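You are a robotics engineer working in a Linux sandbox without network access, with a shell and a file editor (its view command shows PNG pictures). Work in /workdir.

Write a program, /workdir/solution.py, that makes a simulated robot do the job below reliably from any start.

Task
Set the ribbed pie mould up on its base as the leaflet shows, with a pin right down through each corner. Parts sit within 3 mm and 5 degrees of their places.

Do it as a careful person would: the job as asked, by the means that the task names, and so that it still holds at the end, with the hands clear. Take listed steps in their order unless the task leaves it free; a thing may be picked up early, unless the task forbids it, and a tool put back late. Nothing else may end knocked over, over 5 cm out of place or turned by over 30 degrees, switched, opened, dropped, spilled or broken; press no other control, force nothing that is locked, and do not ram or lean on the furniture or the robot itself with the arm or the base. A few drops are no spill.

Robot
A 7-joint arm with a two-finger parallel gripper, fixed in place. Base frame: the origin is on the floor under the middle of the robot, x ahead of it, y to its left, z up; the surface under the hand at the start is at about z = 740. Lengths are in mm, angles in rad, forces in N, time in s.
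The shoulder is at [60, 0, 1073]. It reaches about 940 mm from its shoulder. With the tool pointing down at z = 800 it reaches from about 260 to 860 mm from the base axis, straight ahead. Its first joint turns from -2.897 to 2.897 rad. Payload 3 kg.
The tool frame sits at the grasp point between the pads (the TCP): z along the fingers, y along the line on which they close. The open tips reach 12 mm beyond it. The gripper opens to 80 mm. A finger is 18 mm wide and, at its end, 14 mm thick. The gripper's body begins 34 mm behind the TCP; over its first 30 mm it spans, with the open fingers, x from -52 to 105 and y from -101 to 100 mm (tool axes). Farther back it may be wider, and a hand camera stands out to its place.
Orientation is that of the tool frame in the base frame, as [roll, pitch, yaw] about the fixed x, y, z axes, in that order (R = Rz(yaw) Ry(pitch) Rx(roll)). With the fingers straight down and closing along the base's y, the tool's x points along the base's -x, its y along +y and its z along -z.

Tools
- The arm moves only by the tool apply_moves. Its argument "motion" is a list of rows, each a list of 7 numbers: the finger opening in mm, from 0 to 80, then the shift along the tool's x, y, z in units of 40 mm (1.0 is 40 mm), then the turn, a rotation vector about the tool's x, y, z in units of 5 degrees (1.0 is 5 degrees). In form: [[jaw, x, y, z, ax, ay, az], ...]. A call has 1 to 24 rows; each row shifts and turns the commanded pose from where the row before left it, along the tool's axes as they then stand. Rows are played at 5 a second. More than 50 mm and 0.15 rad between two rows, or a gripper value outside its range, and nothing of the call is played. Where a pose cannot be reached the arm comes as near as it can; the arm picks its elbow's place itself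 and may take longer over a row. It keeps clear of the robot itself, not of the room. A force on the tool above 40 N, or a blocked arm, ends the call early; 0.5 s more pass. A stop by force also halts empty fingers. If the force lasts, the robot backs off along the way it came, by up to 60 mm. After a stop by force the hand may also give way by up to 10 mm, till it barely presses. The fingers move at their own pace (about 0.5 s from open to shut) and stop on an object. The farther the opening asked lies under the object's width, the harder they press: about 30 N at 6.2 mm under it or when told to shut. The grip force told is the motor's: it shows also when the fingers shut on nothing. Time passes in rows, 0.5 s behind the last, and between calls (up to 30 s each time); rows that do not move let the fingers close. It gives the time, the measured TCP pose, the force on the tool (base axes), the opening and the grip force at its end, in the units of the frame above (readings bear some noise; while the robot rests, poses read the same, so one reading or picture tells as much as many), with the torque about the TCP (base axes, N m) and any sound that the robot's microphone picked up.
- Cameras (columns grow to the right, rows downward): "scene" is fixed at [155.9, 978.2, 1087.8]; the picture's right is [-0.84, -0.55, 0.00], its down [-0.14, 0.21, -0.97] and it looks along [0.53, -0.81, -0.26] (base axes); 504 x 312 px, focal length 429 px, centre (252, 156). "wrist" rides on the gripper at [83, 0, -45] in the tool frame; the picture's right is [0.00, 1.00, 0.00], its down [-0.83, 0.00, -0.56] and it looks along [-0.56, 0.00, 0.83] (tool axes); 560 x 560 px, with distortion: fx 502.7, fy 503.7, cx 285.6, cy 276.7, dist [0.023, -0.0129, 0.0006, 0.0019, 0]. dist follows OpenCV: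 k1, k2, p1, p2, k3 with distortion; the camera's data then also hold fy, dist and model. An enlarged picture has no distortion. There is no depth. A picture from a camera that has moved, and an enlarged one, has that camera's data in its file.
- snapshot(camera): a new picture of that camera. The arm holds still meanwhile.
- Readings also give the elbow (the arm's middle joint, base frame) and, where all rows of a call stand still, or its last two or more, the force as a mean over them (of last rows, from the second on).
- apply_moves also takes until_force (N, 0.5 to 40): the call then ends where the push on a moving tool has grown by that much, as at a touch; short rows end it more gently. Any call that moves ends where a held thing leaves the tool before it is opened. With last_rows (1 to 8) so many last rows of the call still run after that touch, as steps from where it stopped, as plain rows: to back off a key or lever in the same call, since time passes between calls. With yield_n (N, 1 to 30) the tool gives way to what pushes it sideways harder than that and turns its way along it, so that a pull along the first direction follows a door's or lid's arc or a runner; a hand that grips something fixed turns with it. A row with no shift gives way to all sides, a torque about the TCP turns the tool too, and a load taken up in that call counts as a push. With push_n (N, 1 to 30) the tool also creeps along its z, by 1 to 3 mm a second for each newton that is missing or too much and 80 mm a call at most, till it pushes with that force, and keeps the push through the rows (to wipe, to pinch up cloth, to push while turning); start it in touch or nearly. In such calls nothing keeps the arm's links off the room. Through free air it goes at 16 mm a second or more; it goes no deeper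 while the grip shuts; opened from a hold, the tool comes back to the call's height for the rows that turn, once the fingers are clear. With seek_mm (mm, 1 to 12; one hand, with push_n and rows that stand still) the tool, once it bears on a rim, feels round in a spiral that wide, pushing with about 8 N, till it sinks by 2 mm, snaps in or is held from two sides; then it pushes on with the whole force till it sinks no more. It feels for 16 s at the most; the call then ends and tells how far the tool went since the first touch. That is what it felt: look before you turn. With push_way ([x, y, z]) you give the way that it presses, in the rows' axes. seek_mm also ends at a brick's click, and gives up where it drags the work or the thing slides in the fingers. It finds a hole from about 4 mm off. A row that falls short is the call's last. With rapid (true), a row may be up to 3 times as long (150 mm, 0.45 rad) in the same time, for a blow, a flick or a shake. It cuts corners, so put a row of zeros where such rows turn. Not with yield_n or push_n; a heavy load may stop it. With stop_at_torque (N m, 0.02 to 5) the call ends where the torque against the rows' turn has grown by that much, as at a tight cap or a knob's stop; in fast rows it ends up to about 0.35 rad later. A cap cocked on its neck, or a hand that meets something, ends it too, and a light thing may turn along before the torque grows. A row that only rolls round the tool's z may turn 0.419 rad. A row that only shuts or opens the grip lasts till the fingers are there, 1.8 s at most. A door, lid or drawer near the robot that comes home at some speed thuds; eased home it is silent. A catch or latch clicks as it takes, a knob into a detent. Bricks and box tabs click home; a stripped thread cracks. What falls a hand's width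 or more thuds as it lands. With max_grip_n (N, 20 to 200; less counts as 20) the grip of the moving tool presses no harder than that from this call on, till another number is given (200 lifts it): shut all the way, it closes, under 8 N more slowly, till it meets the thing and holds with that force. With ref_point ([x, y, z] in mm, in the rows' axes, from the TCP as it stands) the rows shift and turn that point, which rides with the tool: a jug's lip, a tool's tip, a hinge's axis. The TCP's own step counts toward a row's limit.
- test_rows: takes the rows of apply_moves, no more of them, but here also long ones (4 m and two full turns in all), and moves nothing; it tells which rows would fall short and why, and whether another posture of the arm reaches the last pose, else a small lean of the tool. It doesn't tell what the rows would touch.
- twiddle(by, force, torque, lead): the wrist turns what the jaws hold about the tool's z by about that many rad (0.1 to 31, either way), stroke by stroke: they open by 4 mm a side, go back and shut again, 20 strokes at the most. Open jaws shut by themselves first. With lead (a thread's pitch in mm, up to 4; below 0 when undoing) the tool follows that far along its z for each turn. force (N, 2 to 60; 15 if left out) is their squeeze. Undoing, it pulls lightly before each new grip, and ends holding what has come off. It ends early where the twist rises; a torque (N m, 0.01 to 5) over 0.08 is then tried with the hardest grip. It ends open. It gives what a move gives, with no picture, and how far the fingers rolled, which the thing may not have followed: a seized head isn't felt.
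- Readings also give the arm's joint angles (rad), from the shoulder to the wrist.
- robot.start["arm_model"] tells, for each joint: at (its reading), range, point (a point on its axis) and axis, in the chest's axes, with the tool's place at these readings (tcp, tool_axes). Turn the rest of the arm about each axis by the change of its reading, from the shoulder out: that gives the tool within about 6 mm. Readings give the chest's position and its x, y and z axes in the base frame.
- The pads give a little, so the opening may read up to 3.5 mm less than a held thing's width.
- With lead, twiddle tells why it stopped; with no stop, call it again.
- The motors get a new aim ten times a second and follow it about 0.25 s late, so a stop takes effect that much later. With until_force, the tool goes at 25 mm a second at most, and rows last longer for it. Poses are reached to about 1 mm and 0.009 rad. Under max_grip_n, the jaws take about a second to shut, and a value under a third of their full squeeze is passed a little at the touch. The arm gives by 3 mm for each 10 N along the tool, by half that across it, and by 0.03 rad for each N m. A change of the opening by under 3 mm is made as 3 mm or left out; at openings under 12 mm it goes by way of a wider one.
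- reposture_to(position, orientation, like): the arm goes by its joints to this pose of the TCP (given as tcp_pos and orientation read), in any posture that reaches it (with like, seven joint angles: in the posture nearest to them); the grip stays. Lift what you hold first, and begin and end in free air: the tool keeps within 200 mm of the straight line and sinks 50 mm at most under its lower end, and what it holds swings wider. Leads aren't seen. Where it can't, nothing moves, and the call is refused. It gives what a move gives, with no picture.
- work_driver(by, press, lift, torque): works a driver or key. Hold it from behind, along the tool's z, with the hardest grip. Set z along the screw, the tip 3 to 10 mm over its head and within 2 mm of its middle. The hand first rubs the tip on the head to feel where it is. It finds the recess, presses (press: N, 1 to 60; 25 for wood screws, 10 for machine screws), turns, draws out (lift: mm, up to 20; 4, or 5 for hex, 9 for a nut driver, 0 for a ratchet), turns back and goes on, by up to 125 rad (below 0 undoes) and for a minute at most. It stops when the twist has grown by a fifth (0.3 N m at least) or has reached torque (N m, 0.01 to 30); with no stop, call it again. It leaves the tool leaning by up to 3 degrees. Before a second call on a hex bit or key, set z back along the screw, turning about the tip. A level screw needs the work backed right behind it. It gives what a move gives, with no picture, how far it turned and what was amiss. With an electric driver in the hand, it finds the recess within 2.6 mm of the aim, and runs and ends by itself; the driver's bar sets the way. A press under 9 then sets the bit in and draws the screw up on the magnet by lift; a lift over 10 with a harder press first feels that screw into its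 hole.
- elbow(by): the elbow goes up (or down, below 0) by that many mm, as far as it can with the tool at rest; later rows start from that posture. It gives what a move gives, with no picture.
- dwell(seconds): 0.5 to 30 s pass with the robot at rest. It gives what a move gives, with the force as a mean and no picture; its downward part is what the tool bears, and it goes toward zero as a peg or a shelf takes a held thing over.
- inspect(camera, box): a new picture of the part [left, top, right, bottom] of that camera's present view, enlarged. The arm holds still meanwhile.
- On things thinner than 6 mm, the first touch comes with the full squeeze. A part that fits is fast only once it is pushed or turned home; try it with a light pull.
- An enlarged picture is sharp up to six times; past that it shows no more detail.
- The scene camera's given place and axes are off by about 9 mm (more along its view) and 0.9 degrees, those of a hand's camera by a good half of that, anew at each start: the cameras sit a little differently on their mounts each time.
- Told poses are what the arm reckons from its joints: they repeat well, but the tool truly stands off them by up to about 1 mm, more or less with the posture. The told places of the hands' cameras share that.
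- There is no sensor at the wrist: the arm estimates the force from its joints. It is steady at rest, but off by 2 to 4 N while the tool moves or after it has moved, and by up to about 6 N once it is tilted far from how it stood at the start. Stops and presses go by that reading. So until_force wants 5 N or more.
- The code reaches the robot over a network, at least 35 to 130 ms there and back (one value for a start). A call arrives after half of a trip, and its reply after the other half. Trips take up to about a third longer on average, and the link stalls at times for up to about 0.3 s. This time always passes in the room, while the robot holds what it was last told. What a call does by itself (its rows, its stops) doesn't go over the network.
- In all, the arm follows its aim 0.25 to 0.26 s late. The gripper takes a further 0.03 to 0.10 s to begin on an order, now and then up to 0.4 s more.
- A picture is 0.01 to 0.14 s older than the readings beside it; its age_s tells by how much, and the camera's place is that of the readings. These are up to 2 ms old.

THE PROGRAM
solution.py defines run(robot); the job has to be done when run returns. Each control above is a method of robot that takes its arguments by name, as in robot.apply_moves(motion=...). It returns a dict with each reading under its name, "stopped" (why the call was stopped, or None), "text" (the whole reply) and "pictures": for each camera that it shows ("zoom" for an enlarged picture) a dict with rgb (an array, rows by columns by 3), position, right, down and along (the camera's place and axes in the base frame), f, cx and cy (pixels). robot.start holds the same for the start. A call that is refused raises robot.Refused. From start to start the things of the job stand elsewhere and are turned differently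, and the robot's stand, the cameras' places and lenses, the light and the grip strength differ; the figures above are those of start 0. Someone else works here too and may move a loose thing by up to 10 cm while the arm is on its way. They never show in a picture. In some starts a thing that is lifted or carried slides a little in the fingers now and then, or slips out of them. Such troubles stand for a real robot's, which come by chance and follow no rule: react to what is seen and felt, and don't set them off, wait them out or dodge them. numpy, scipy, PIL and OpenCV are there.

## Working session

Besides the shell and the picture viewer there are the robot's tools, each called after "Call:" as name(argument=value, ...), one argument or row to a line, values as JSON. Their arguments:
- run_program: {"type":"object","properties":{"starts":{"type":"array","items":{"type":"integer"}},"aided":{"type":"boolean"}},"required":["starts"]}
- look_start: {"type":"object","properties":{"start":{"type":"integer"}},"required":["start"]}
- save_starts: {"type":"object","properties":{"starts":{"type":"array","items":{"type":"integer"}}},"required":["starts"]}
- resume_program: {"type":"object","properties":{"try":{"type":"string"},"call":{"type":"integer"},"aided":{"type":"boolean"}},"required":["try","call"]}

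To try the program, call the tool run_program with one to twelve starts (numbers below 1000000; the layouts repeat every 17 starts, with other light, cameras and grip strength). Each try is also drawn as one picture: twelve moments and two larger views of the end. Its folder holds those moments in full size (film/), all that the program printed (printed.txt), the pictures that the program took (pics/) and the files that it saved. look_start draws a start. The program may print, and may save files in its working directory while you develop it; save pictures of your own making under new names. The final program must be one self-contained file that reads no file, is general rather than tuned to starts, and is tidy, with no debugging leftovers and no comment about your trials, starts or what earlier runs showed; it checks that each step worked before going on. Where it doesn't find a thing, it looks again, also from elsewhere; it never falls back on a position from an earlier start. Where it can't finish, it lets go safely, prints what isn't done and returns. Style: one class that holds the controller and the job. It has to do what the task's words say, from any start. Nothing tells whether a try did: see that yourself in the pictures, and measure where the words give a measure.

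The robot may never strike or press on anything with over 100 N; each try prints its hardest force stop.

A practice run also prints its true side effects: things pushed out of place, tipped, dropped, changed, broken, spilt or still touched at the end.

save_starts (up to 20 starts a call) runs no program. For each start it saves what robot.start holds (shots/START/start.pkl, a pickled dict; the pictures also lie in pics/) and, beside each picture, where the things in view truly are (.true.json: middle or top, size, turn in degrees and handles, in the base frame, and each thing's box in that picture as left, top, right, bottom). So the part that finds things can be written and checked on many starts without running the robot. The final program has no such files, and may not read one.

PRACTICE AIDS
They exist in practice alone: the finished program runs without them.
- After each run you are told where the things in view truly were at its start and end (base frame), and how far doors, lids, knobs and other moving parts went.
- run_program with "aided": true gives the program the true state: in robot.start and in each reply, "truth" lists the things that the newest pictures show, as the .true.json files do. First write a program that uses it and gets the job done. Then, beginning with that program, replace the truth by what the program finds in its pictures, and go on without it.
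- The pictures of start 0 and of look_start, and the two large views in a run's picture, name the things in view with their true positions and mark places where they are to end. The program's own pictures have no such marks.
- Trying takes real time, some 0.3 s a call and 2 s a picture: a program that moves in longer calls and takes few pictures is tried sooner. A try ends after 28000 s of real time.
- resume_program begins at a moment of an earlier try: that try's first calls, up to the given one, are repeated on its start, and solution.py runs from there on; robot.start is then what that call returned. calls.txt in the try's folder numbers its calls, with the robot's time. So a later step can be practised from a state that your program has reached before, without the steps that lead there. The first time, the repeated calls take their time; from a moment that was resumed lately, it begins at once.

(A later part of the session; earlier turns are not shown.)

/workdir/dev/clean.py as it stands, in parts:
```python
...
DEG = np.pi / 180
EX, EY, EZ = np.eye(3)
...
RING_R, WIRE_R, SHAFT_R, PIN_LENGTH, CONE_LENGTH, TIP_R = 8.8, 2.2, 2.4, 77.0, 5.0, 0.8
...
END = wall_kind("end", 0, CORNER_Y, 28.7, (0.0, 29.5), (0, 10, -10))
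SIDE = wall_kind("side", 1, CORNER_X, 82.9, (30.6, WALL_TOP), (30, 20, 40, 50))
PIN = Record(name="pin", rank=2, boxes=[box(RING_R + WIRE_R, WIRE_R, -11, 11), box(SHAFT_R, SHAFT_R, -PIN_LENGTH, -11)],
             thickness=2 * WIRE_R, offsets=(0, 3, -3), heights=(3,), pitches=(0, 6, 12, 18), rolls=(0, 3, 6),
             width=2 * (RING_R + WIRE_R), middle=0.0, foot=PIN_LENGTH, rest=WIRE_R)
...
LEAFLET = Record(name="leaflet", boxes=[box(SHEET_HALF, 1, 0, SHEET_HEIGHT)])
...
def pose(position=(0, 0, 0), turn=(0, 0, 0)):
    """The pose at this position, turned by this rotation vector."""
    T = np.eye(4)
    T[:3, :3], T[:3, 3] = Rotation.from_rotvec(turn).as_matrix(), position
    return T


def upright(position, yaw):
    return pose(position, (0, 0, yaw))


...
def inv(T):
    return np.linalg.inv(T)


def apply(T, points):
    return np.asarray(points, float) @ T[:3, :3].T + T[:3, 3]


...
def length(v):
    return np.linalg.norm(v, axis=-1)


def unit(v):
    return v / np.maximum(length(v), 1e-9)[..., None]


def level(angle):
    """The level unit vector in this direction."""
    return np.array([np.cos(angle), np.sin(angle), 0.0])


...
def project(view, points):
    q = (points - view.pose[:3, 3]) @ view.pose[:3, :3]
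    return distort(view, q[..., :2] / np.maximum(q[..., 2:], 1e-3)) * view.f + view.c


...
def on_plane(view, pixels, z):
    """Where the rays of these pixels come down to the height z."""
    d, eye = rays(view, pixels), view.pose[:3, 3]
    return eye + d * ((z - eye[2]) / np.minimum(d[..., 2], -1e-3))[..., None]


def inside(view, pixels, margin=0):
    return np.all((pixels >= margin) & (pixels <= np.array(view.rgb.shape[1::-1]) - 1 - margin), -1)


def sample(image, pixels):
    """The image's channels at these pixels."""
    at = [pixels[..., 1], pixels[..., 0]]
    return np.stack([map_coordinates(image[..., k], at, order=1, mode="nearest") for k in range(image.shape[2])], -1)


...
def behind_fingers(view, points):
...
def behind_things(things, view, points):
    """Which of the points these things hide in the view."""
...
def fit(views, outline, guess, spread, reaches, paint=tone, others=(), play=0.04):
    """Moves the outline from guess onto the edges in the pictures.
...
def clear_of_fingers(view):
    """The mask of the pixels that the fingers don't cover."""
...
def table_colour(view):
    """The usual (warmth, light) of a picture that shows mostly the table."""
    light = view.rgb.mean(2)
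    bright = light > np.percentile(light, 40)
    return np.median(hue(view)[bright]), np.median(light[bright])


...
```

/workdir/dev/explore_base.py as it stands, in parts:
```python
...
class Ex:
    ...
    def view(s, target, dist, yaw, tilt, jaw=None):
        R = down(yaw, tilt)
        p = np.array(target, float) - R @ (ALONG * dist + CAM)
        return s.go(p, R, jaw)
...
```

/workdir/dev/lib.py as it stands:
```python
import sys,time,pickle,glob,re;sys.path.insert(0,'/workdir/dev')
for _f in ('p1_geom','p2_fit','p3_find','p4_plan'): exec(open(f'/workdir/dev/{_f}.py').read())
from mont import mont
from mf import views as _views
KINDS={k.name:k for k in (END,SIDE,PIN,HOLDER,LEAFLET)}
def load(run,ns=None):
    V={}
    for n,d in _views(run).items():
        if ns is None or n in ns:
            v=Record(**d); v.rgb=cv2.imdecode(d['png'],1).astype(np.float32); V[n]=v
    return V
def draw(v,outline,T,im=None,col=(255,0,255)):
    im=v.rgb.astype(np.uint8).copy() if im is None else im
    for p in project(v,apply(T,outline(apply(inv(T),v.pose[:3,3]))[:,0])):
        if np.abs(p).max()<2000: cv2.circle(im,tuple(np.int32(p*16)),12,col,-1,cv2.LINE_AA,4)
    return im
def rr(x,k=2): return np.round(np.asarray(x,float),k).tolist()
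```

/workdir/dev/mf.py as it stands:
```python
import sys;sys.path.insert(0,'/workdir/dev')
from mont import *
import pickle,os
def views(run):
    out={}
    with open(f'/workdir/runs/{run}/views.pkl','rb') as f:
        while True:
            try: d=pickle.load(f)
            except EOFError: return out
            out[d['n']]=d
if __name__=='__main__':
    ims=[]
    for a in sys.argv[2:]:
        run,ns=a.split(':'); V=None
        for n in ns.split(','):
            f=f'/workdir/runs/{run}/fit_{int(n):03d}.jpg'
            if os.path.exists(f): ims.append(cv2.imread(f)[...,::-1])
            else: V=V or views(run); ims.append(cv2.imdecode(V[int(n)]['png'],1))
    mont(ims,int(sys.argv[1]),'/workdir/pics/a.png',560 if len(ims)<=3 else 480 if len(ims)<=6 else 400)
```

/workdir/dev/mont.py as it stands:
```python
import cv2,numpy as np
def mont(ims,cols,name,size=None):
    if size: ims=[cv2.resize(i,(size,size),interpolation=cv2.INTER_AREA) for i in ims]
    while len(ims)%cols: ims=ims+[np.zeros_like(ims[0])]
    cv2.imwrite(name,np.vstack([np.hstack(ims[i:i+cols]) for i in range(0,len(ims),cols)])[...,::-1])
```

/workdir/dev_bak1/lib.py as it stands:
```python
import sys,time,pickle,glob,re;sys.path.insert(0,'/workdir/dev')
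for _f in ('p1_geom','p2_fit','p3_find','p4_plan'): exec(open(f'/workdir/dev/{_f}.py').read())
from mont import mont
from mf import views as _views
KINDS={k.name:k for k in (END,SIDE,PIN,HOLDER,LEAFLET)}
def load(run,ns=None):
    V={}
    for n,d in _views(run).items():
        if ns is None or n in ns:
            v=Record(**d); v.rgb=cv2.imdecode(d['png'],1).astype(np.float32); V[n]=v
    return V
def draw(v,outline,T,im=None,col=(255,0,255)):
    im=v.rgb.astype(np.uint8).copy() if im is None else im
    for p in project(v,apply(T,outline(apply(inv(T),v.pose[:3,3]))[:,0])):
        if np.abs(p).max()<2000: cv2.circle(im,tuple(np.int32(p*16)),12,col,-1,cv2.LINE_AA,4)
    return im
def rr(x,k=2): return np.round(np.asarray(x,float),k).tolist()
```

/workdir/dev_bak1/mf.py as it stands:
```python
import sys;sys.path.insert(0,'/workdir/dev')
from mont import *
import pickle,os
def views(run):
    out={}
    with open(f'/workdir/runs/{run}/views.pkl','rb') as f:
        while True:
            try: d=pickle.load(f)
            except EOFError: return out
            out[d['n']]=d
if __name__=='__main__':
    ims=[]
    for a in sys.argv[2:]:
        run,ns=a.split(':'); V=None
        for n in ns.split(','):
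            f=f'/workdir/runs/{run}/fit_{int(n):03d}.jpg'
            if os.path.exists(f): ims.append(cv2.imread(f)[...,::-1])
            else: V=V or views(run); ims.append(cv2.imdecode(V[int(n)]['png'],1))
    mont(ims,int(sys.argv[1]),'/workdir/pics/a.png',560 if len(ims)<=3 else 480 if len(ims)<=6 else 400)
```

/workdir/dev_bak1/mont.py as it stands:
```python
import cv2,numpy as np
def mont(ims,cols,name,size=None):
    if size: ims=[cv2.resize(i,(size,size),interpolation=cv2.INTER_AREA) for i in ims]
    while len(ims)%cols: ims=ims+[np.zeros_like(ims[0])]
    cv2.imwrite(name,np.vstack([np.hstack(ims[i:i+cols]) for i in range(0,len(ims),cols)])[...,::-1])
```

View /workdir/pics/a.png

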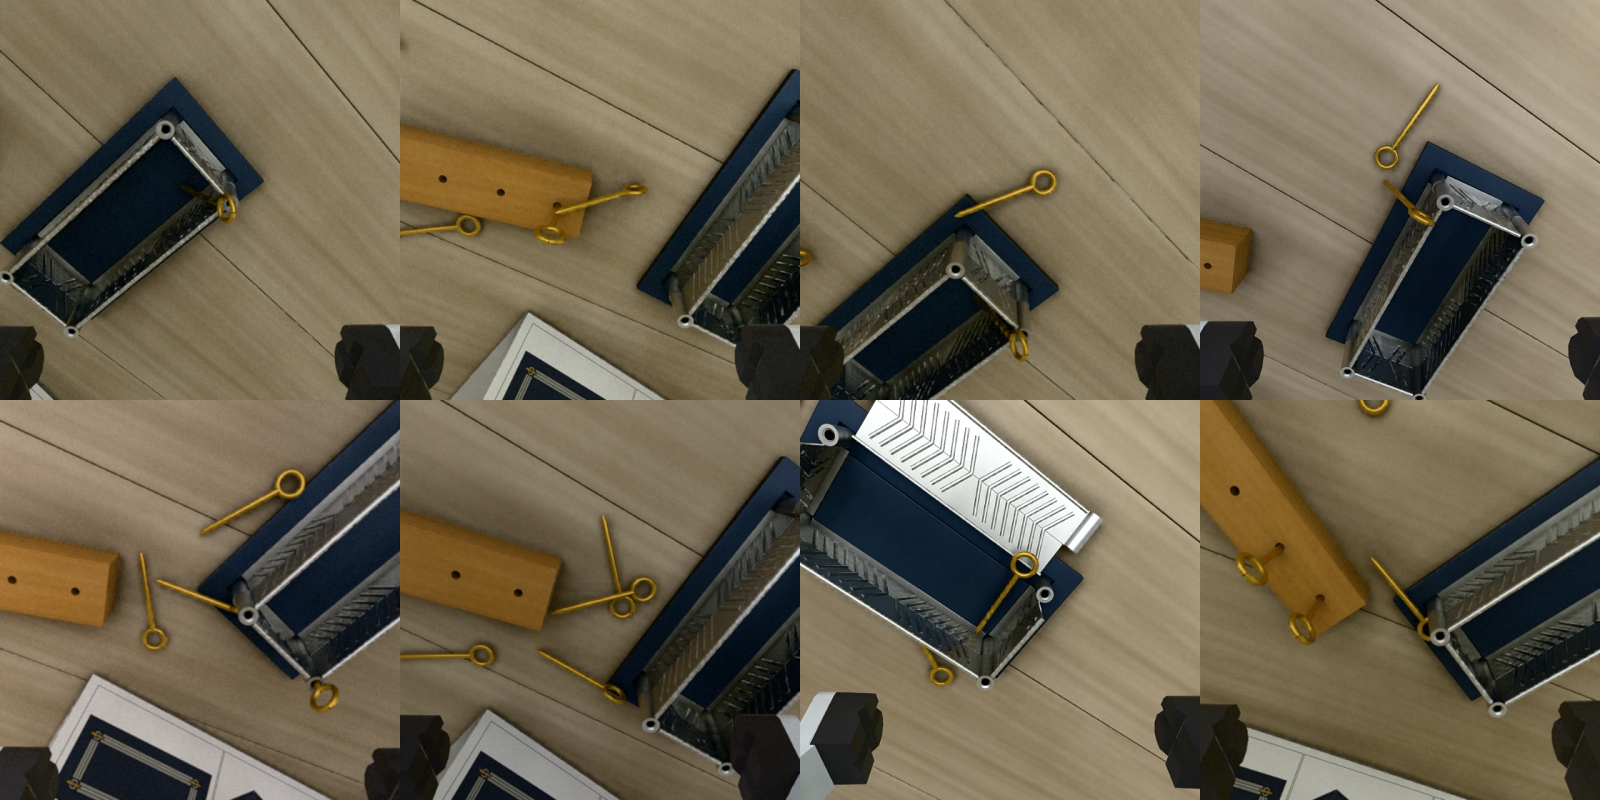

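```bash
cd /workdir && sed -n '128,147p;300,343p' runs/027_start23/trace.txt | cut -c1-175 | sed 's/ q \[.*\]//'; grep -n "STOP" runs/027_start34/trace.txt runs/027_start38/trace.txt | grep -v "changed by" | cut -c1-250; python dev/mf.py 3 027_start23:26,27,51
```

```text
  look v25 #61
   fit fit_lying v24 flat_outline sup 0.59 n 288 d [0.46, 0.38, 0.61] [-1.51, -0.17, -0.58] eff 0.1
  loose [('pin', [799.0, -17.0, 822.0]), ('pin', [817.0, 24.0, 822.0]), ('pin', [835.0, 66.0, 822.0]), ('pin', [853.0, 107.0, 822.0]), ('end', [730.0, -55.0, 770.0]), ('side',
> ramps end
  n 13 cpu 2.9
> plan_grip  
  grip ([698.0, 44.0, 754.0], [0.34, 8.11, 30.9], 'lean', [-6.0, -28.0, 0.0], 'reach', 94.77, 'op', 79.8) cpu 0.4
> stand_up 
> take 
  #62 t104.8 travel<reach rows 20 [698.4, 43.1, 844.8] F [-0.9, 1.7, -0.7] op 80.0  
  look v26 #63
   fit fit_lying v26 flat_outline sup 0.60 n 144 d [0.33, 6.27, -0.13] [5.97, -0.22, -1.5] eff 3.1
  #64 t107.8 glide<take rows 5 [697.0, 45.1, 786.7] F [-1.6, 1.4, 0.1] op 80.0  
  look v27 #65
   fit fit_lying v27 flat_outline sup 0.56 n 125 d [0.09, -0.18, 0.2] [1.35, 0.34, 0.67] eff 0.1
  #66 t109.5 glide<touch_down rows 3 [697.6, 45.2, 763.6] F [-0.3, 2.0, -0.7] op 80.0  
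  #67 t111.7 glide<touch_down rows 16 [697.6, 44.6, 758.8] F [-0.9, 1.2, 0.5] op 79.8 STOP stopped in row 8: the force on the tool cha
  #68 t112.4 glide<rise rows 1 [697.6, 45.2, 760.0] F [-0.1, 2.1, -1.5] op 80.0  
! take: the fingers met something on their way to the end
! stand_up: the fingers met something on their way to the end
  look v49 #134
   fit fit_lying v48 flat_outline sup 0.63 n 288 d [-1.99, -2.7, 1.18] [-1.14, 1.18, -0.58] eff 0.8
  loose [('pin', [799.0, -16.0, 822.0]), ('pin', [817.0, 25.0, 822.0]), ('pin', [836.0, 66.0, 822.0]), ('pin', [854.0, 107.0, 822.0]), ('end', [730.0, -55.0, 770.0]), ('side',
> ramps end
  n 13 cpu 2.8
> plan_grip  
  grip ([698.0, 44.0, 754.0], [0.34, 8.11, 30.9], 'lean', [-5.0, -28.0, 0.0], 'reach', 94.9, 'op', 79.8) cpu 0.4
> stand_up 
> take 
  #135 t252.7 travel<reach rows 20 [697.6, 44.5, 844.8] F [0.1, 3.5, -0.4] op 80.0  
  look v50 #136
   fit fit_lying v50 flat_outline sup 0.69 n 144 d [0.48, -0.15, 0.35] [0.64, -0.19, -0.83] eff 0.1
  #137 t255.9 glide<take rows 6 [697.5, 44.1, 784.5] F [-0.8, 3.7, 1.1] op 80.0  
  look v51 #138
   fit fit_lying v51 flat_outline sup 0.57 n 123 d [-0.5, 5.9, -0.3] [5.57, 0.46, -0.73] eff 2.7
  #139 t257.4 glide<touch_down rows 3 [698.2, 45.1, 763.1] F [-0.6, 2.8, 0.7] op 80.0  
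  #140 t259.3 glide<touch_down rows 15 [697.7, 44.9, 758.6] F [-1.8, 2.3, 0.4] op 80.0 STOP stopped in row 6: the force on the tool ch
  #141 t260.1 glide<rise rows 1 [697.9, 45.1, 759.4] F [-2.3, 2.5, -0.1] op 80.0  
  #142 t261.5 jaws<take rows 3 [697.7, 45.2, 759.1] F [-1.1, 2.0, -2.1] op 61.2  
  #143 t262.9 glide<take rows 4 [697.7, 44.3, 794.0] F [0.2, 2.6, -0.9] op 61.2  
  #144 t264.6 glide<take rows 2 [697.6, 46.2, 844.3] F [0.2, 2.5, 1.6] op 61.2  
> ramps end
  n 13 cpu 2.7
  #145 t273.6 travel<reach rows 24 [625.2, 3.1, 844.5] F [1.3, 1.1, -1.6] op 61.2  
  #146 t275.1 travel<reach rows 5 [613.6, -3.3, 841.7] F [-0.5, -2.0, -0.1] op 61.2  
  #147 t278.8 glide<touch_down rows 8 [613.6, -1.6, 764.5] F [-0.6, 0.6, 0.5] op 61.2  
  #148 t280.9 glide<touch_down rows 15 [613.7, -1.8, 760.1] F [-0.4, -0.3, 1.5] op 61.2 STOP stopped in row 8: the force on the tool ch
  #149 t281.7 glide<rise rows 1 [613.2, -1.9, 760.8] F [0.3, 0.0, 0.9] op 61.2  
> release
  #150 t283.1 jaws<release rows 3 [613.4, -1.8, 761.0] F [-0.1, -0.2, 1.3] op 74.2  
  #151 t284.5 glide<rise rows 4 [612.9, -1.8, 790.6] F [0.9, -0.4, -1.2] op 74.2  
  #152 t285.8 glide<rise rows 3 [612.6, -2.1, 841.0] F [-0.3, 0.7, -0.6] op 74.2  
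  #153 t287.4 jaws<stand_up rows 3 [612.7, -2.1, 841.0] F [-0.2, 0.7, -0.4] op 0.0  
  #154 t291.2 travel<reach rows 16 [611.8, -50.2, 810.9] F [0.4, 2.0, -0.2] op 0.0  
  #155 t293.9 glide<touch_down rows 6 [611.2, -50.1, 759.8] F [-0.3, 1.6, -1.8] op 0.0  
  #156 t296.5 glide<touch_down rows 16 [611.1, -50.0, 752.9] F [-0.8, 1.2, -1.1] op 0.0 STOP stopped in row 10: the force on the tool ch
  #157 t297.3 glide<rise rows 1 [611.0, -49.8, 754.1] F [0.1, 0.5, -1.5] op 0.0  
> swing_up   
  #158 t302.5 glide<swing_up rows 24 [612.3, -13.8, 754.4] F [0.0, 3.1, 0.5] op 0.0 STOP stopped in row 23: the force on the tool change
  #159 t306.9 swing_up<stand_up rows 19 [612.6, -6.1, 777.9] F [0.1, -2.1, 2.1] op 0.0  
  #160 t311.6 swing_up<stand_up rows 20 [613.5, 43.2, 808.8] F [0.2, 0.0, -1.7] op 0.0  
  #161 t312.6 glide<stand_up rows 2 [613.0, 36.0, 808.6] F [0.6, 1.2, 0.8] op 0.0  
  #162 t313.8 glide<rise rows 3 [613.5, 35.4, 868.7] F [1.1, 1.7, 0.4] op 0.0  
  loose [('pin', [799.0, -16.0, 822.0]), ('pin', [817.0, 25.0, 822.0]), ('pin', [836.0, 66.0, 822.0]), ('pin', [854.0, 107.0, 822.0]), ('end', [730.0, -55.0, 770.0]), ('side',
runs/027_start34/trace.txt:428:  #210 t334.9 jaws<take rows 3 [685.7, 19.0, 827.2] F [-2.0, 2.0, 0.1] op 4.8 q [-0.0, 0.6, 0.0, 1.9, -0.1, 0.6, -1.7] STOP stopped in row 1: the force on the tool passed its limit at  
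runs/027_start38/trace.txt:98:  #48 t75.6 glide<take rows 2 [523.3, 141.1, 875.8] F [-0.8, 0.3, -0.9] op 0.0 q [0.5, 0.2, -0.2, 2.4, 0.1, 0.5, -0.7] STOP stopped in row 2: the held thing left the tool; the commande 
runs/027_start38/trace.txt:253:  #116 t175.9 glide<take rows 3 [564.1, 492.8, 875.7] F [0.8, -1.5, -0.5] op 0.0 q [0.8, 0.7, -0.0, 1.5, 0.0, 0.9, -1.4] STOP stopped in row 3: the held thing left the tool; the commande 
runs/027_start38/trace.txt:503:  #237 t414.3 glide<take rows 4 [684.4, 57.7, 847.2] F [0.2, 0.1, -0.4] op 0.0 q [0.2, 0.5, -0.1, 1.9, 0.0, 0.7, -1.8] STOP stopped in row 4: the force on the tool passed its limit at  
```

View /workdir/pics/a.png

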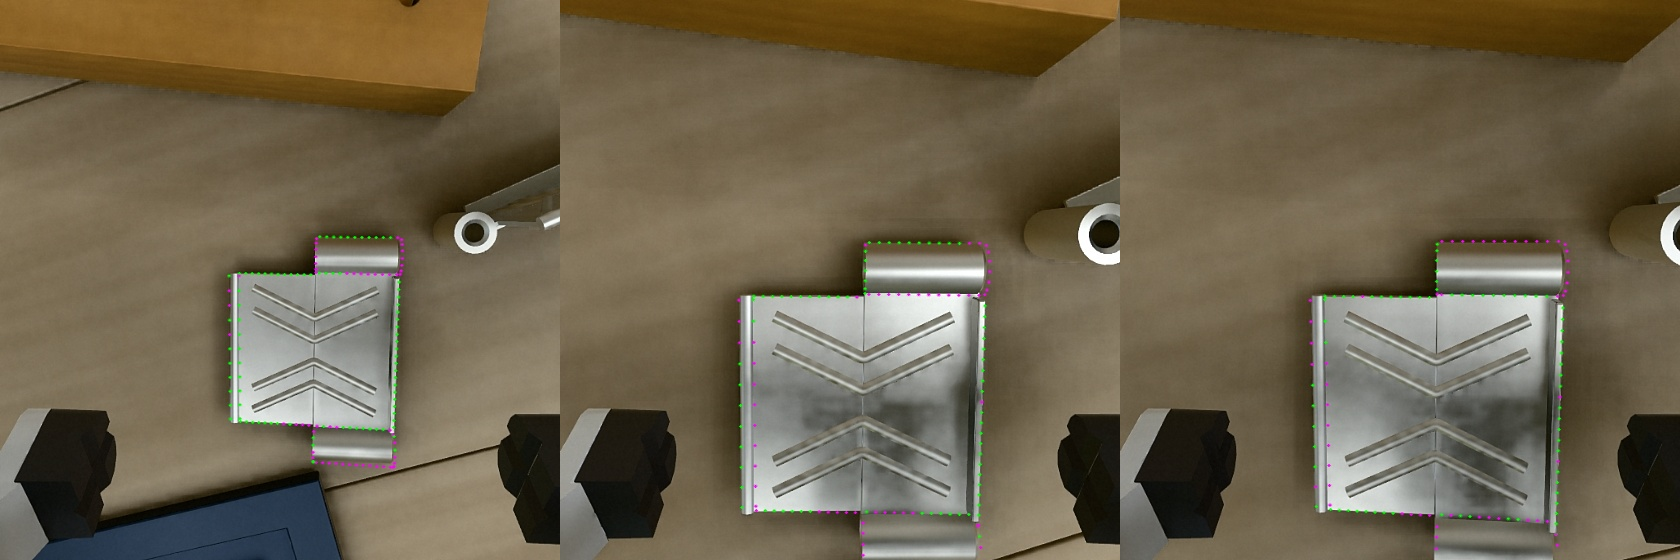

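```bash
cd /workdir && sed -n '412,436p' runs/027_start34/trace.txt | cut -c1-210 | sed 's/ q \[.*\]//'; sed -n '490,506p' runs/027_start38/trace.txt | cut -c1-210| sed 's/ q \[.*\]//'; ls runs/027_start34; grep -n "^210\|^209" -A2 runs/027_start34/calls.txt | cut -c1-300
```

```text
   fit pins_in v64 ring_outline sup 1.00 n 62 d [1.43, -1.76, 0.09] [0.0, 0.0, 0.16] eff 1.0
> plan_grip  
  grip ([684.0, 18.0, 825.0], [0.0, 0.0, 3.0], 'lean', [-1.0, -0.0, 0.0], 'reach', 177.59, 'op', 24.4) cpu 4.6
> take 
  #202 t326.7 travel<reach rows 14 [684.1, 18.6, 915.1] F [-1.1, -0.1, 0.6] op 24.9  
  look v65 #203
   fit track_holder v65 box_outline sup 0.66 n 79 d [0.03, -0.35, 0.08] [0.0, 0.0, -0.02] eff 0.0
  #204 t329.8 glide<take rows 6 [685.1, 18.3, 855.2] F [1.1, -0.2, -0.8] op 24.9  
  look v66 #205
   fit track_holder v66 box_outline sup 0.91 n 82 d [-0.03, -0.19, 0.27] [0.0, 0.0, 0.11] eff 0.2
  #206 t331.6 glide<take rows 3 [685.7, 18.8, 825.0] F [0.2, 1.1, -0.7] op 24.9  
  look v67 #207
   fit track_holder v67 box_outline sup 0.89 n 64 d [-0.18, 0.16, 0.39] [0.0, 0.0, 0.0] eff 0.3
  #208 t332.9 settle<settle rows 3 [684.0, 18.2, 825.0] F [0.9, 1.0, -1.7] op 24.9  
  #209 t334.1 settle<settle rows 3 [684.9, 18.8, 826.1] F [1.1, 1.3, 0.3] op 24.9  
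   settled [[0.06, 0.56, 0.49]]
  #210 t334.9 jaws<take rows 3 [685.7, 19.0, 827.2] F [-2.0, 2.0, 0.1] op 4.8 STOP stopped in row 1: the force on the tool passed its limit at  
  #211 t336.3 glide<take rows 4 [684.8, 19.9, 862.2] F [-0.7, 1.0, -1.2] op 4.4  
  #212 t337.4 glide<take rows 3 [684.6, 21.2, 932.3] F [-0.4, 0.5, -0.5] op 4.4  
  #213 t343.2 glide<rise rows 3 [464.8, 240.5, 984.8] F [0.2, -0.6, 0.0] op 16.3  
  #214 t348.2 travel<look_from rows 9 [522.6, 227.2, 980.4] F [-1.3, -0.4, 0.6] op 80.0  
  TRUTH brass ring pin [617.0, 118.0, 742.0] -134.0 90
  TRUTH brass ring pin [555.0, 135.0, 742.0] -171.0 90
  look v68 #215
  #216 t350.5 travel<look_from rows 8 [650.6, -0.5, 981.8] F [0.4, 2.2, -0.6] op 80.0  
  grip ([685.0, 58.0, 825.0], [0.0, 0.0, 3.0], 'lean', [-1.0, -1.0, 0.0], 'reach', 174.74, 'op', 24.4) cpu 6.1
> take 
  #230 t406.5 travel<reach rows 14 [685.6, 57.8, 915.5] F [-0.9, 1.4, 0.7] op 24.5  
  look v77 #231
   fit track_holder v77 box_outline sup 0.97 n 74 d [0.09, 0.24, 0.26] [0.0, 0.0, 0.15] eff 0.2
  #232 t409.6 glide<take rows 5 [685.0, 58.4, 855.0] F [-0.9, 0.5, 0.5] op 24.5  
  look v78 #233
   fit track_holder v78 box_outline sup 0.95 n 74 d [-0.28, 0.07, 0.19] [0.0, 0.0, -0.12] eff 0.1
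  #234 t411.5 glide<take rows 3 [684.6, 57.6, 825.6] F [-0.6, 0.6, -0.3] op 24.5  
  look v79 #235
   fit track_holder v79 box_outline sup 0.95 n 57 d [0.25, 0.16, -0.08] [0.0, 0.0, -0.0] eff 0.0
   settled [[-0.32, -0.16, -0.18]]
  #236 t412.9 jaws<take rows 3 [684.5, 57.6, 825.7] F [-1.2, 0.6, 0.3] op 4.3  
  #237 t414.3 glide<take rows 4 [684.4, 57.7, 847.2] F [0.2, 0.1, -0.4] op 0.0 STOP stopped in row 4: the force on the tool passed its limit at  
! take: the pin slipped out of the fingers
! pick: the pin slipped out of the fingers
> regroup
calls.txt
film
film.png
fit_002.jpg
fit_003.jpg
fit_004.jpg
fit_005.jpg
fit_006.jpg
fit_007.jpg
fit_008.jpg
fit_019.jpg
fit_020.jpg
fit_021.jpg
fit_022.jpg
fit_023.jpg
fit_024.jpg
fit_026.jpg
fit_027.jpg
fit_028.jpg
fit_029.jpg
fit_030.jpg
fit_031.jpg
fit_033.jpg
fit_034.jpg
fit_035.jpg
fit_036.jpg
fit_037.jpg
fit_038.jpg
fit_040.jpg
fit_041.jpg
fit_042.jpg
fit_043.jpg
fit_044.jpg
fit_045.jpg
fit_046.jpg
fit_047.jpg
fit_048.jpg
fit_049.jpg
fit_055.jpg
fit_056.jpg
fit_057.jpg
fit_058.jpg
fit_064.jpg
fit_065.jpg
fit_066.jpg
fit_067.jpg
fit_073.jpg
fit_074.jpg
fit_075.jpg
fit_076.jpg
pics
printed.txt
solution.py
trace.txt
views.pkl
209:209 326.8 s snapshot
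210:210 329.8 s apply_moves
211-211 329.8 s snapshot
212-212 331.6 s apply_moves
```

```bash
cd /workdir && cat > dev/t12.py <<'EOF'
from lib import *
import os
def cases():
    for run in sorted(os.listdir('/workdir/runs')):
        if not run.startswith('027'): continue
        L=[l for l in open(f'/workdir/runs/{run}/trace.txt') if l.startswith('LANDED')]
        ns=[int(l.split()[1]) for l in L]; V=load(run,[2]+[n+k for n in ns for k in (-2,-1,0,1,2)])
        for l,n in zip(L,ns): yield run,n,eval(l.split(' ',2)[2]),[V[n+k] for k in range(3)],V
if __name__=='__main__':
  last=None
  for run,n,x,vs,V in cases():
    if run==last or x['tilt']!=90: continue
    last=run; v=vs[1]; s=cv2.GaussianBlur(v.rgb,(0,0),0.8)
    F=np.stack([np.log((s[...,0]+8)/(s[...,2]+8)),np.log((s[...,0]+8)/(s[...,1]+8)),s.mean(2)],-1)
    c=np.array(x['centre']); 
    px=project(v,c+np.linspace(-15,15,20)[:,None]*level(x['yaw']*DEG+np.pi/2)); px2=project(v,c+np.linspace(-15,15,20)[:,None]*level(x['yaw']*DEG))
    p=max((sample(F,q) for q in (px,px2)),key=lambda a:a[:,0].mean())
    H=[T for k,T in v.things if k=='pin holder'][0]; u=V[n-1]; s=cv2.GaussianBlur(u.rgb,(0,0),0.8)
    G=np.stack([np.log((s[...,0]+8)/(s[...,2]+8)),np.log((s[...,0]+8)/(s[...,1]+8)),s.mean(2)],-1)
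    h=sample(G,project(u,apply(H,[(a,b,36) for a in range(-80,81,10) for b in(-15,15)])))
    side=np.sign(apply(inv(H),u.pose[:3,3])[1]); hs=sample(G,project(u,apply(H,[(a,25*side,b) for a in range(-80,81,10) for b in(10,25)])))
    print(run,'table',rr(np.median(F.reshape(-1,3),0)),'pin',rr(np.median(p,0)),'top',rr(np.median(h,0)),'side',rr(np.median(hs,0)))
  print(x)
EOF
cd dev; python t12.py
```

```text
027_start17 table [0.33, 0.13, 113.95] pin [1.49, 0.27, 95.85] top [1.04, 0.34, 100.95] side [1.23, 0.37, 71.11]
027_start19 table [0.34, 0.11, 99.08] pin [1.23, 0.24, 96.5] top [1.12, 0.32, 83.3] side [1.35, 0.35, 60.58]
027_start21 table [0.35, 0.12, 107.97] pin [1.59, 0.28, 71.65] top [1.2, 0.34, 81.38] side [1.42, 0.37, 61.18]
027_start23 table [0.27, 0.09, 145.24] pin [1.8, 0.25, 73.2] top [1.07, 0.31, 99.46] side [1.39, 0.34, 65.84]
027_start30 table [0.36, 0.1, 117.32] pin [1.17, 0.21, 121.06] top [1.22, 0.32, 103.61] side [1.22, 0.31, 72.63]
027_start31 table [0.29, 0.09, 127.86] pin [1.0, 0.2, 134.0] top [1.03, 0.3, 104.72] side [1.21, 0.33, 75.77]
027_start34 table [0.45, 0.19, 106.64] pin [1.12, 0.28, 122.37] top [1.32, 0.41, 89.08] side [1.54, 0.44, 66.62]
027_start35 table [0.3, 0.1, 156.84] pin [1.3, 0.24, 126.76] top [1.12, 0.32, 113.85] side [1.41, 0.36, 82.07]
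027_start36 table [0.34, 0.1, 107.61] pin [1.2, 0.22, 110.05] top [1.17, 0.32, 87.11] side [1.29, 0.34, 65.81]
027_start38 table [0.23, 0.08, 116.95] pin [1.25, 0.24, 93.3] top [0.94, 0.3, 95.66] side [1.16, 0.33, 73.98]
{'name': 'brass ring pin', 'centre': [522.0, 207.0, 780.0], 'size': [22.0, 5.0, 88.0], 'yaw': -88.0, 'tilt': 24, 'foot_top_z': [736.0, 825.0]}
```

```bash
cd /workdir && cat > dev/t13.py <<'EOF'
from t12 import *
def brass(view):
    """A picture that is 1 where the colour is that of brass, which is yellower than the holder's wood."""
    if not hasattr(view, "brass"):
        red, green, blue = np.moveaxis(np.log(cv2.GaussianBlur(view.rgb, (0, 0), 0.9) + 8), -1, 0)
        warm = red - blue - view.warmth
        ruddy = red - green - np.median((red - green)[np.abs(warm) < 0.15])
        view.brass = (np.clip(warm / 0.4 - 0.5, 0, 1) * np.clip((warm - 5 * ruddy) / 0.2 + 0.8, 0, 1))[..., None]
    return view.brass
if __name__=='__main__':
  ims=[]
  want={('027_start36',61),('027_start36',70),('027_start38',87),('027_start17',79),('027_start23',105),('027_start30',62),('027_start34',52),('027_start31',76)}
  for run,n,x,vs,V in cases():
    if (run,n) in want:
        v=vs[1]; v.warmth=table_colour(V[2])[0]; ims.append(np.uint8(0.4*v.rgb+150*brass(v)*(1,1,0.2)))
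  mont(ims,4,'/workdir/pics/a.png',400)
EOF
cd dev; python t13.py
```

```text
(no output)
```

View /workdir/pics/a.png

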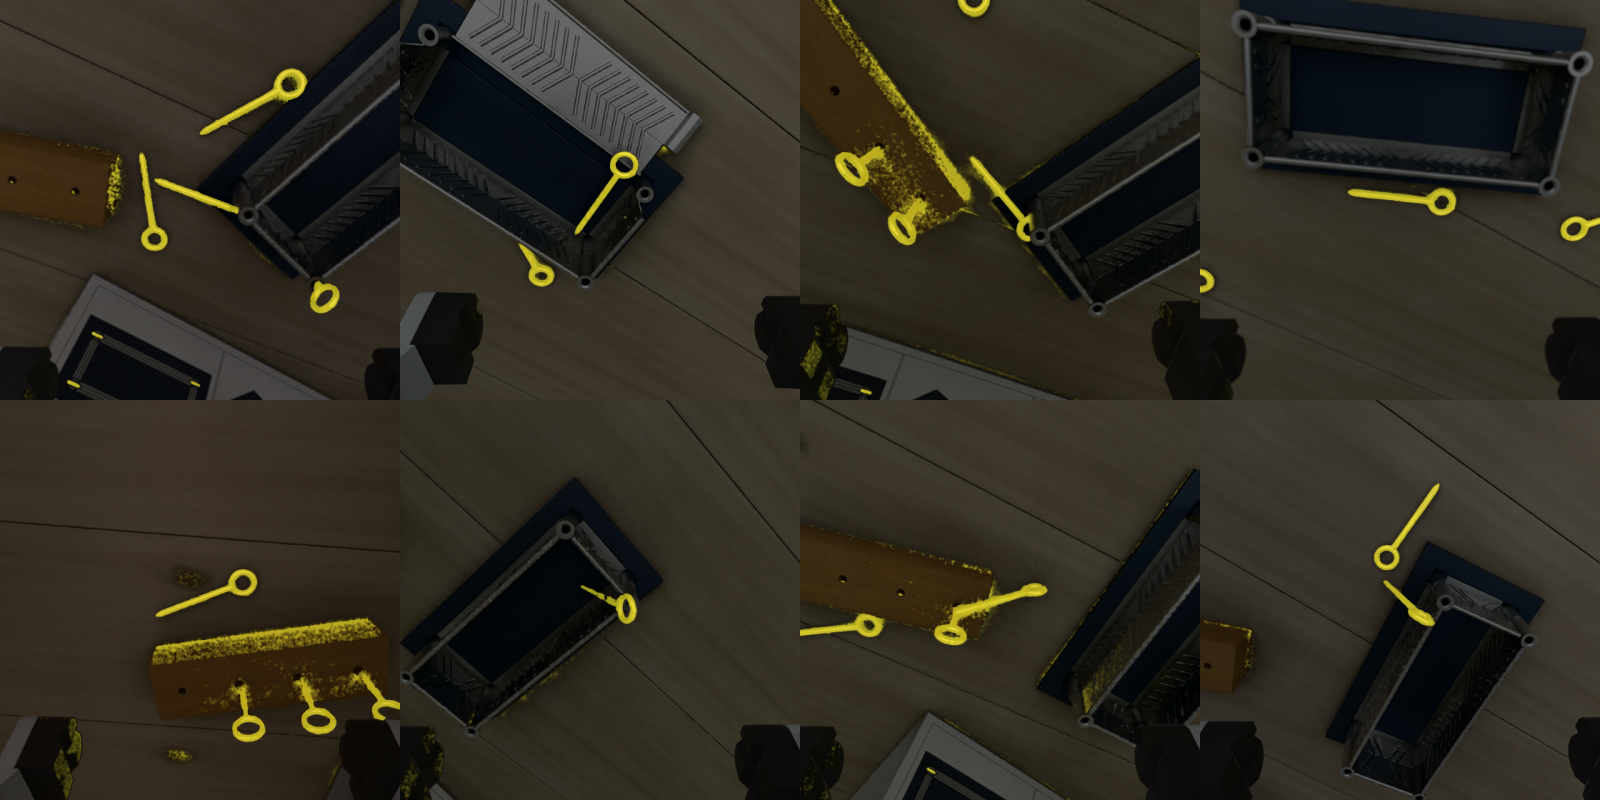

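```bash
cd /workdir && cat > dev/t13.py <<'EOF'
from t12 import *
def brass(view):
    """A picture that is bright where the colour is that of brass, which is yellower than the holder's wood."""
    if not hasattr(view, "brass"):
        red, green, blue = np.moveaxis(np.log(cv2.GaussianBlur(view.rgb, (0, 0), 0.9) + 8), -1, 0)
        warm = red - blue - view.warmth
        ruddy = red - green - np.median((red - green)[np.abs(warm) < 0.15])
        view.brass = (np.clip(warm - 0.15, 0, 0.7) * np.clip((warm - 6 * ruddy) / 0.2 + 0.8, 0, 1))[..., None]
    return view.brass

def brass_cloud(views, z, others):
    """Points from the height z up, outside these things, that show as brass in all pictures that can show them."""
    masks = [(brass(view) > 0.3) * clear_of_fingers(view)[..., None].astype(np.float32) for view in views]
    points = np.concatenate([on_plane(view, 3 * np.argwhere(mask[::3, ::3, 0])[:, None, ::-1], z + np.arange(1, 100, 1.5))
                             for view, mask in zip(views, masks)]).reshape(-1, 3)
    pixels = np.array([project(view, points) for view in views])
    shown = np.array([inside(view, at) for view, at in zip(views, pixels)])
    votes = shown & np.array([sample(mask, at)[:, 0] > 0.4 for mask, at in zip(masks, pixels)])
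    points, shown, votes = (a[..., votes.sum(0) > 1, :] if a is points else a[:, votes.sum(0) > 1] for a in (points, shown, votes))
    shown &= np.array([~behind_fingers(view, points) & ~behind_things(others, view, points) for view in views])
    points = points[((votes & shown).sum(0) > 1) & np.all(votes | ~shown, 0)]
    for thing in others:
        if thing.kind in (PIN, LEAFLET):
            points = points[distances(thing.pose, thing.kind.boxes, points) > (5 if thing.kind is PIN else 25)]
    return points

def distances(T, boxes, points):
    local = apply(inv(T), points)
    return np.min([length(np.maximum(np.maximum(low - local, local - high), 0)) for low, high in boxes], 0)

def pin_in(views, z, others):
    """The fit of a pin that lies or leans in any way in these pictures, or None."""
    points = brass_cloud(views, z, others)
    if len(points) < 30:
        return None
    random = np.random.default_rng(0)
    points = random.permutation(points)[:1000]
    rod, most = None, 0
    for a, b in random.choice(points, (400, 2)):
        along = (points - a) @ unit(b - a)
        on_line = (length(points - a - along[:, None] * unit(b - a)) < 3) & (np.abs(along) < PIN_LENGTH)
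        if (count := len(set(along[on_line] // 3))) > most:
            rod, most = points[on_line], count
    middle = rod.mean(0)
    axis = np.linalg.svd(rod - middle, full_matrices=False)[2][0]
    fits = []
    for way in (axis, -axis):
        foot, head = np.percentile((rod - middle) @ way, (1, 99))
        across = unit(np.cross(EZ, way))
        for ring, spin in product((head - RING_R - 1, foot + PIN_LENGTH - 1), (0, 45, 90, 135)):
            T = pose(middle + ring * way)
            T[:3, :3] = np.column_stack([across, np.cross(way, across), way])
            fits.append(fit(views, pin_outline, T @ upright((0, 0, 0), spin * DEG), (3, 3, 5, 0.06, 0.06, 0.4), (5, 3, 2, 1.2, 0.8), PAINT, others))
    return max(fits, key=lambda found: found.hits.sum())
PAINT=brass if 'o' not in sys.argv else orange
if __name__=='__main__':
  ims=[]; known={}
  for run,n,x,vs,V in cases():
    for v in vs: v.warmth=table_colour(V[2])[0]
    v=vs[0]; K=[END,END,SIDE,SIDE]+[PIN]*4
    oth=[Record(kind=KINDS[k],pose=T) for k,T in v.things]+[Record(kind=k,pose=v.base@s) for k,s in zip(K,v.slots) if s is not None]
    if run=='027_start23' and n>100: oth=[o for o in oth if not(o.kind is SIDE and o.pose[0,3]<570)]
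    oth+=known.setdefault(run,[]); t=time.time()
    if x['tilt']<5:
        known[run].append(Record(kind=PIN,pose=upright(np.array(x['centre'])+33*EZ,x['yaw']*DEG))); continue
    f=pin_in(vs,v.base[2,3],oth)
    if f is None: print(run,n,'NONE'); continue
    e=apply(f.pose,(0,0,-33))-x['centre']; known[run].append(Record(kind=PIN,pose=f.pose))
    print(run[9:],n,'sup',rr(f.support),len(f.hits),'err',rr(e,1),'tilt',rr(np.arccos(f.pose[2,2])/DEG,0),x['tilt'],'roll',rr(np.arcsin(f.pose[2,0])/DEG,0),'t',rr(time.time()-t,1))
    if length(e)>2.5 or f.support<0.6: ims+=[draw(u,pin_outline,f.pose) for u in vs]
  if ims: mont(ims[:12],6,'/workdir/pics/a.png',320)
EOF
cd dev; python t13.py
```

```text
17 61 sup 0.86 393 err [1.2, -0.4, -1.8] tilt 85.0 87 roll 31.0 t 0.9
17 70 sup 0.96 393 err [0.0, -0.6, -0.3] tilt 91.0 90 roll 3.0 t 1.0
17 79 sup 0.71 303 err [-1.3, 1.0, 5.4] tilt 115.0 77 roll 58.0 t 1.0
19 52 sup 0.64 370 err [2.4, 6.9, -4.3] tilt 91.0 77 roll 72.0 t 0.9
19 61 sup 0.93 393 err [1.1, -0.1, 0.7] tilt 90.0 90 roll 1.0 t 1.0
19 70 sup 0.95 393 err [1.4, 0.2, -0.1] tilt 90.0 90 roll -0.0 t 1.0
19 79 sup 0.8 380 err [2.0, 0.2, -0.3] tilt 97.0 99 roll -0.0 t 1.2
21 53 sup 0.88 323 err [0.9, 0.1, 0.8] tilt 89.0 90 roll 2.0 t 1.0
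21 62 sup 0.95 393 err [0.4, 0.9, 0.1] tilt 89.0 90 roll 3.0 t 0.8
21 71 sup 0.91 388 err [0.4, 1.1, 0.0] tilt 84.0 83 roll -1.0 t 1.0
23 87 sup 0.95 393 err [0.4, -1.0, 0.5] tilt 90.0 90 roll 3.0 t 0.8
23 96 sup 0.95 360 err [0.9, -1.3, 0.5] tilt 97.0 97 roll 2.0 t 0.8
23 105 sup 0.97 378 err [1.2, -1.0, 0.9] tilt 82.0 82 roll 3.0 t 0.8
23 114 sup 0.99 295 err [1.4, -1.3, 0.1] tilt 89.0 90 roll 7.0 t 0.9
30 53 sup 0.94 393 err [0.0, -0.7, 0.7] tilt 92.0 90 roll 4.0 t 0.9
30 62 sup 0.84 275 err [0.3, 0.1, -0.5] tilt 89.0 90 roll 5.0 t 1.0
30 71 sup 0.73 357 err [0.2, -0.2, 0.3] tilt 92.0 90 roll 13.0 t 1.1
30 80 sup 0.96 393 err [0.1, -0.5, -0.8] tilt 88.0 90 roll 7.0 t 1.0
31 58 sup 0.82 393 err [0.8, -0.3, -2.2] tilt 88.0 90 roll 4.0 t 0.8
31 67 sup 0.93 393 err [1.2, 1.3, -1.5] tilt 87.0 90 roll 6.0 t 0.7
31 76 sup 0.92 393 err [0.5, -0.4, -0.3] tilt 90.0 90 roll 2.0 t 0.8
34 52 sup 0.96 393 err [0.6, 0.1, -0.6] tilt 89.0 90 roll 4.0 t 0.9
34 61 sup 0.94 393 err [1.4, 0.2, -0.2] tilt 88.0 90 roll 0.0 t 0.8
34 70 sup 0.91 320 err [1.2, 0.4, 0.3] tilt 90.0 90 roll 0.0 t 1.0
35 52 sup 0.88 393 err [-0.9, -0.5, 0.2] tilt 92.0 90 roll 4.0 t 0.8
35 70 sup 0.87 393 err [-0.0, -0.3, -0.9] tilt 92.0 90 roll 1.0 t 0.8
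36 52 sup 0.84 393 err [0.7, -0.0, 0.9] tilt 89.0 90 roll 3.0 t 1.0
36 61 sup 0.54 386 err [-0.6, 1.5, -0.3] tilt 27.0 30 roll -6.0 t 0.8
36 70 sup 0.5 393 err [-0.5, 0.2, 3.3] tilt 132.0 125 roll 48.0 t 1.0
36 79 sup 0.92 393 err [1.0, 0.6, -0.1] tilt 97.0 97 roll 3.0 t 0.9
38 64 sup 0.52 393 err [-4.7, -2.9, 18.1] tilt 124.0 90 roll 51.0 t 0.9
38 73 sup 0.97 393 err [0.1, 0.8, -0.1] tilt 90.0 90 roll 1.0 t 0.7
38 87 sup 0.34 392 err [-0.2, 3.7, 2.2] tilt 171.0 24 roll 8.0 t 0.7
```

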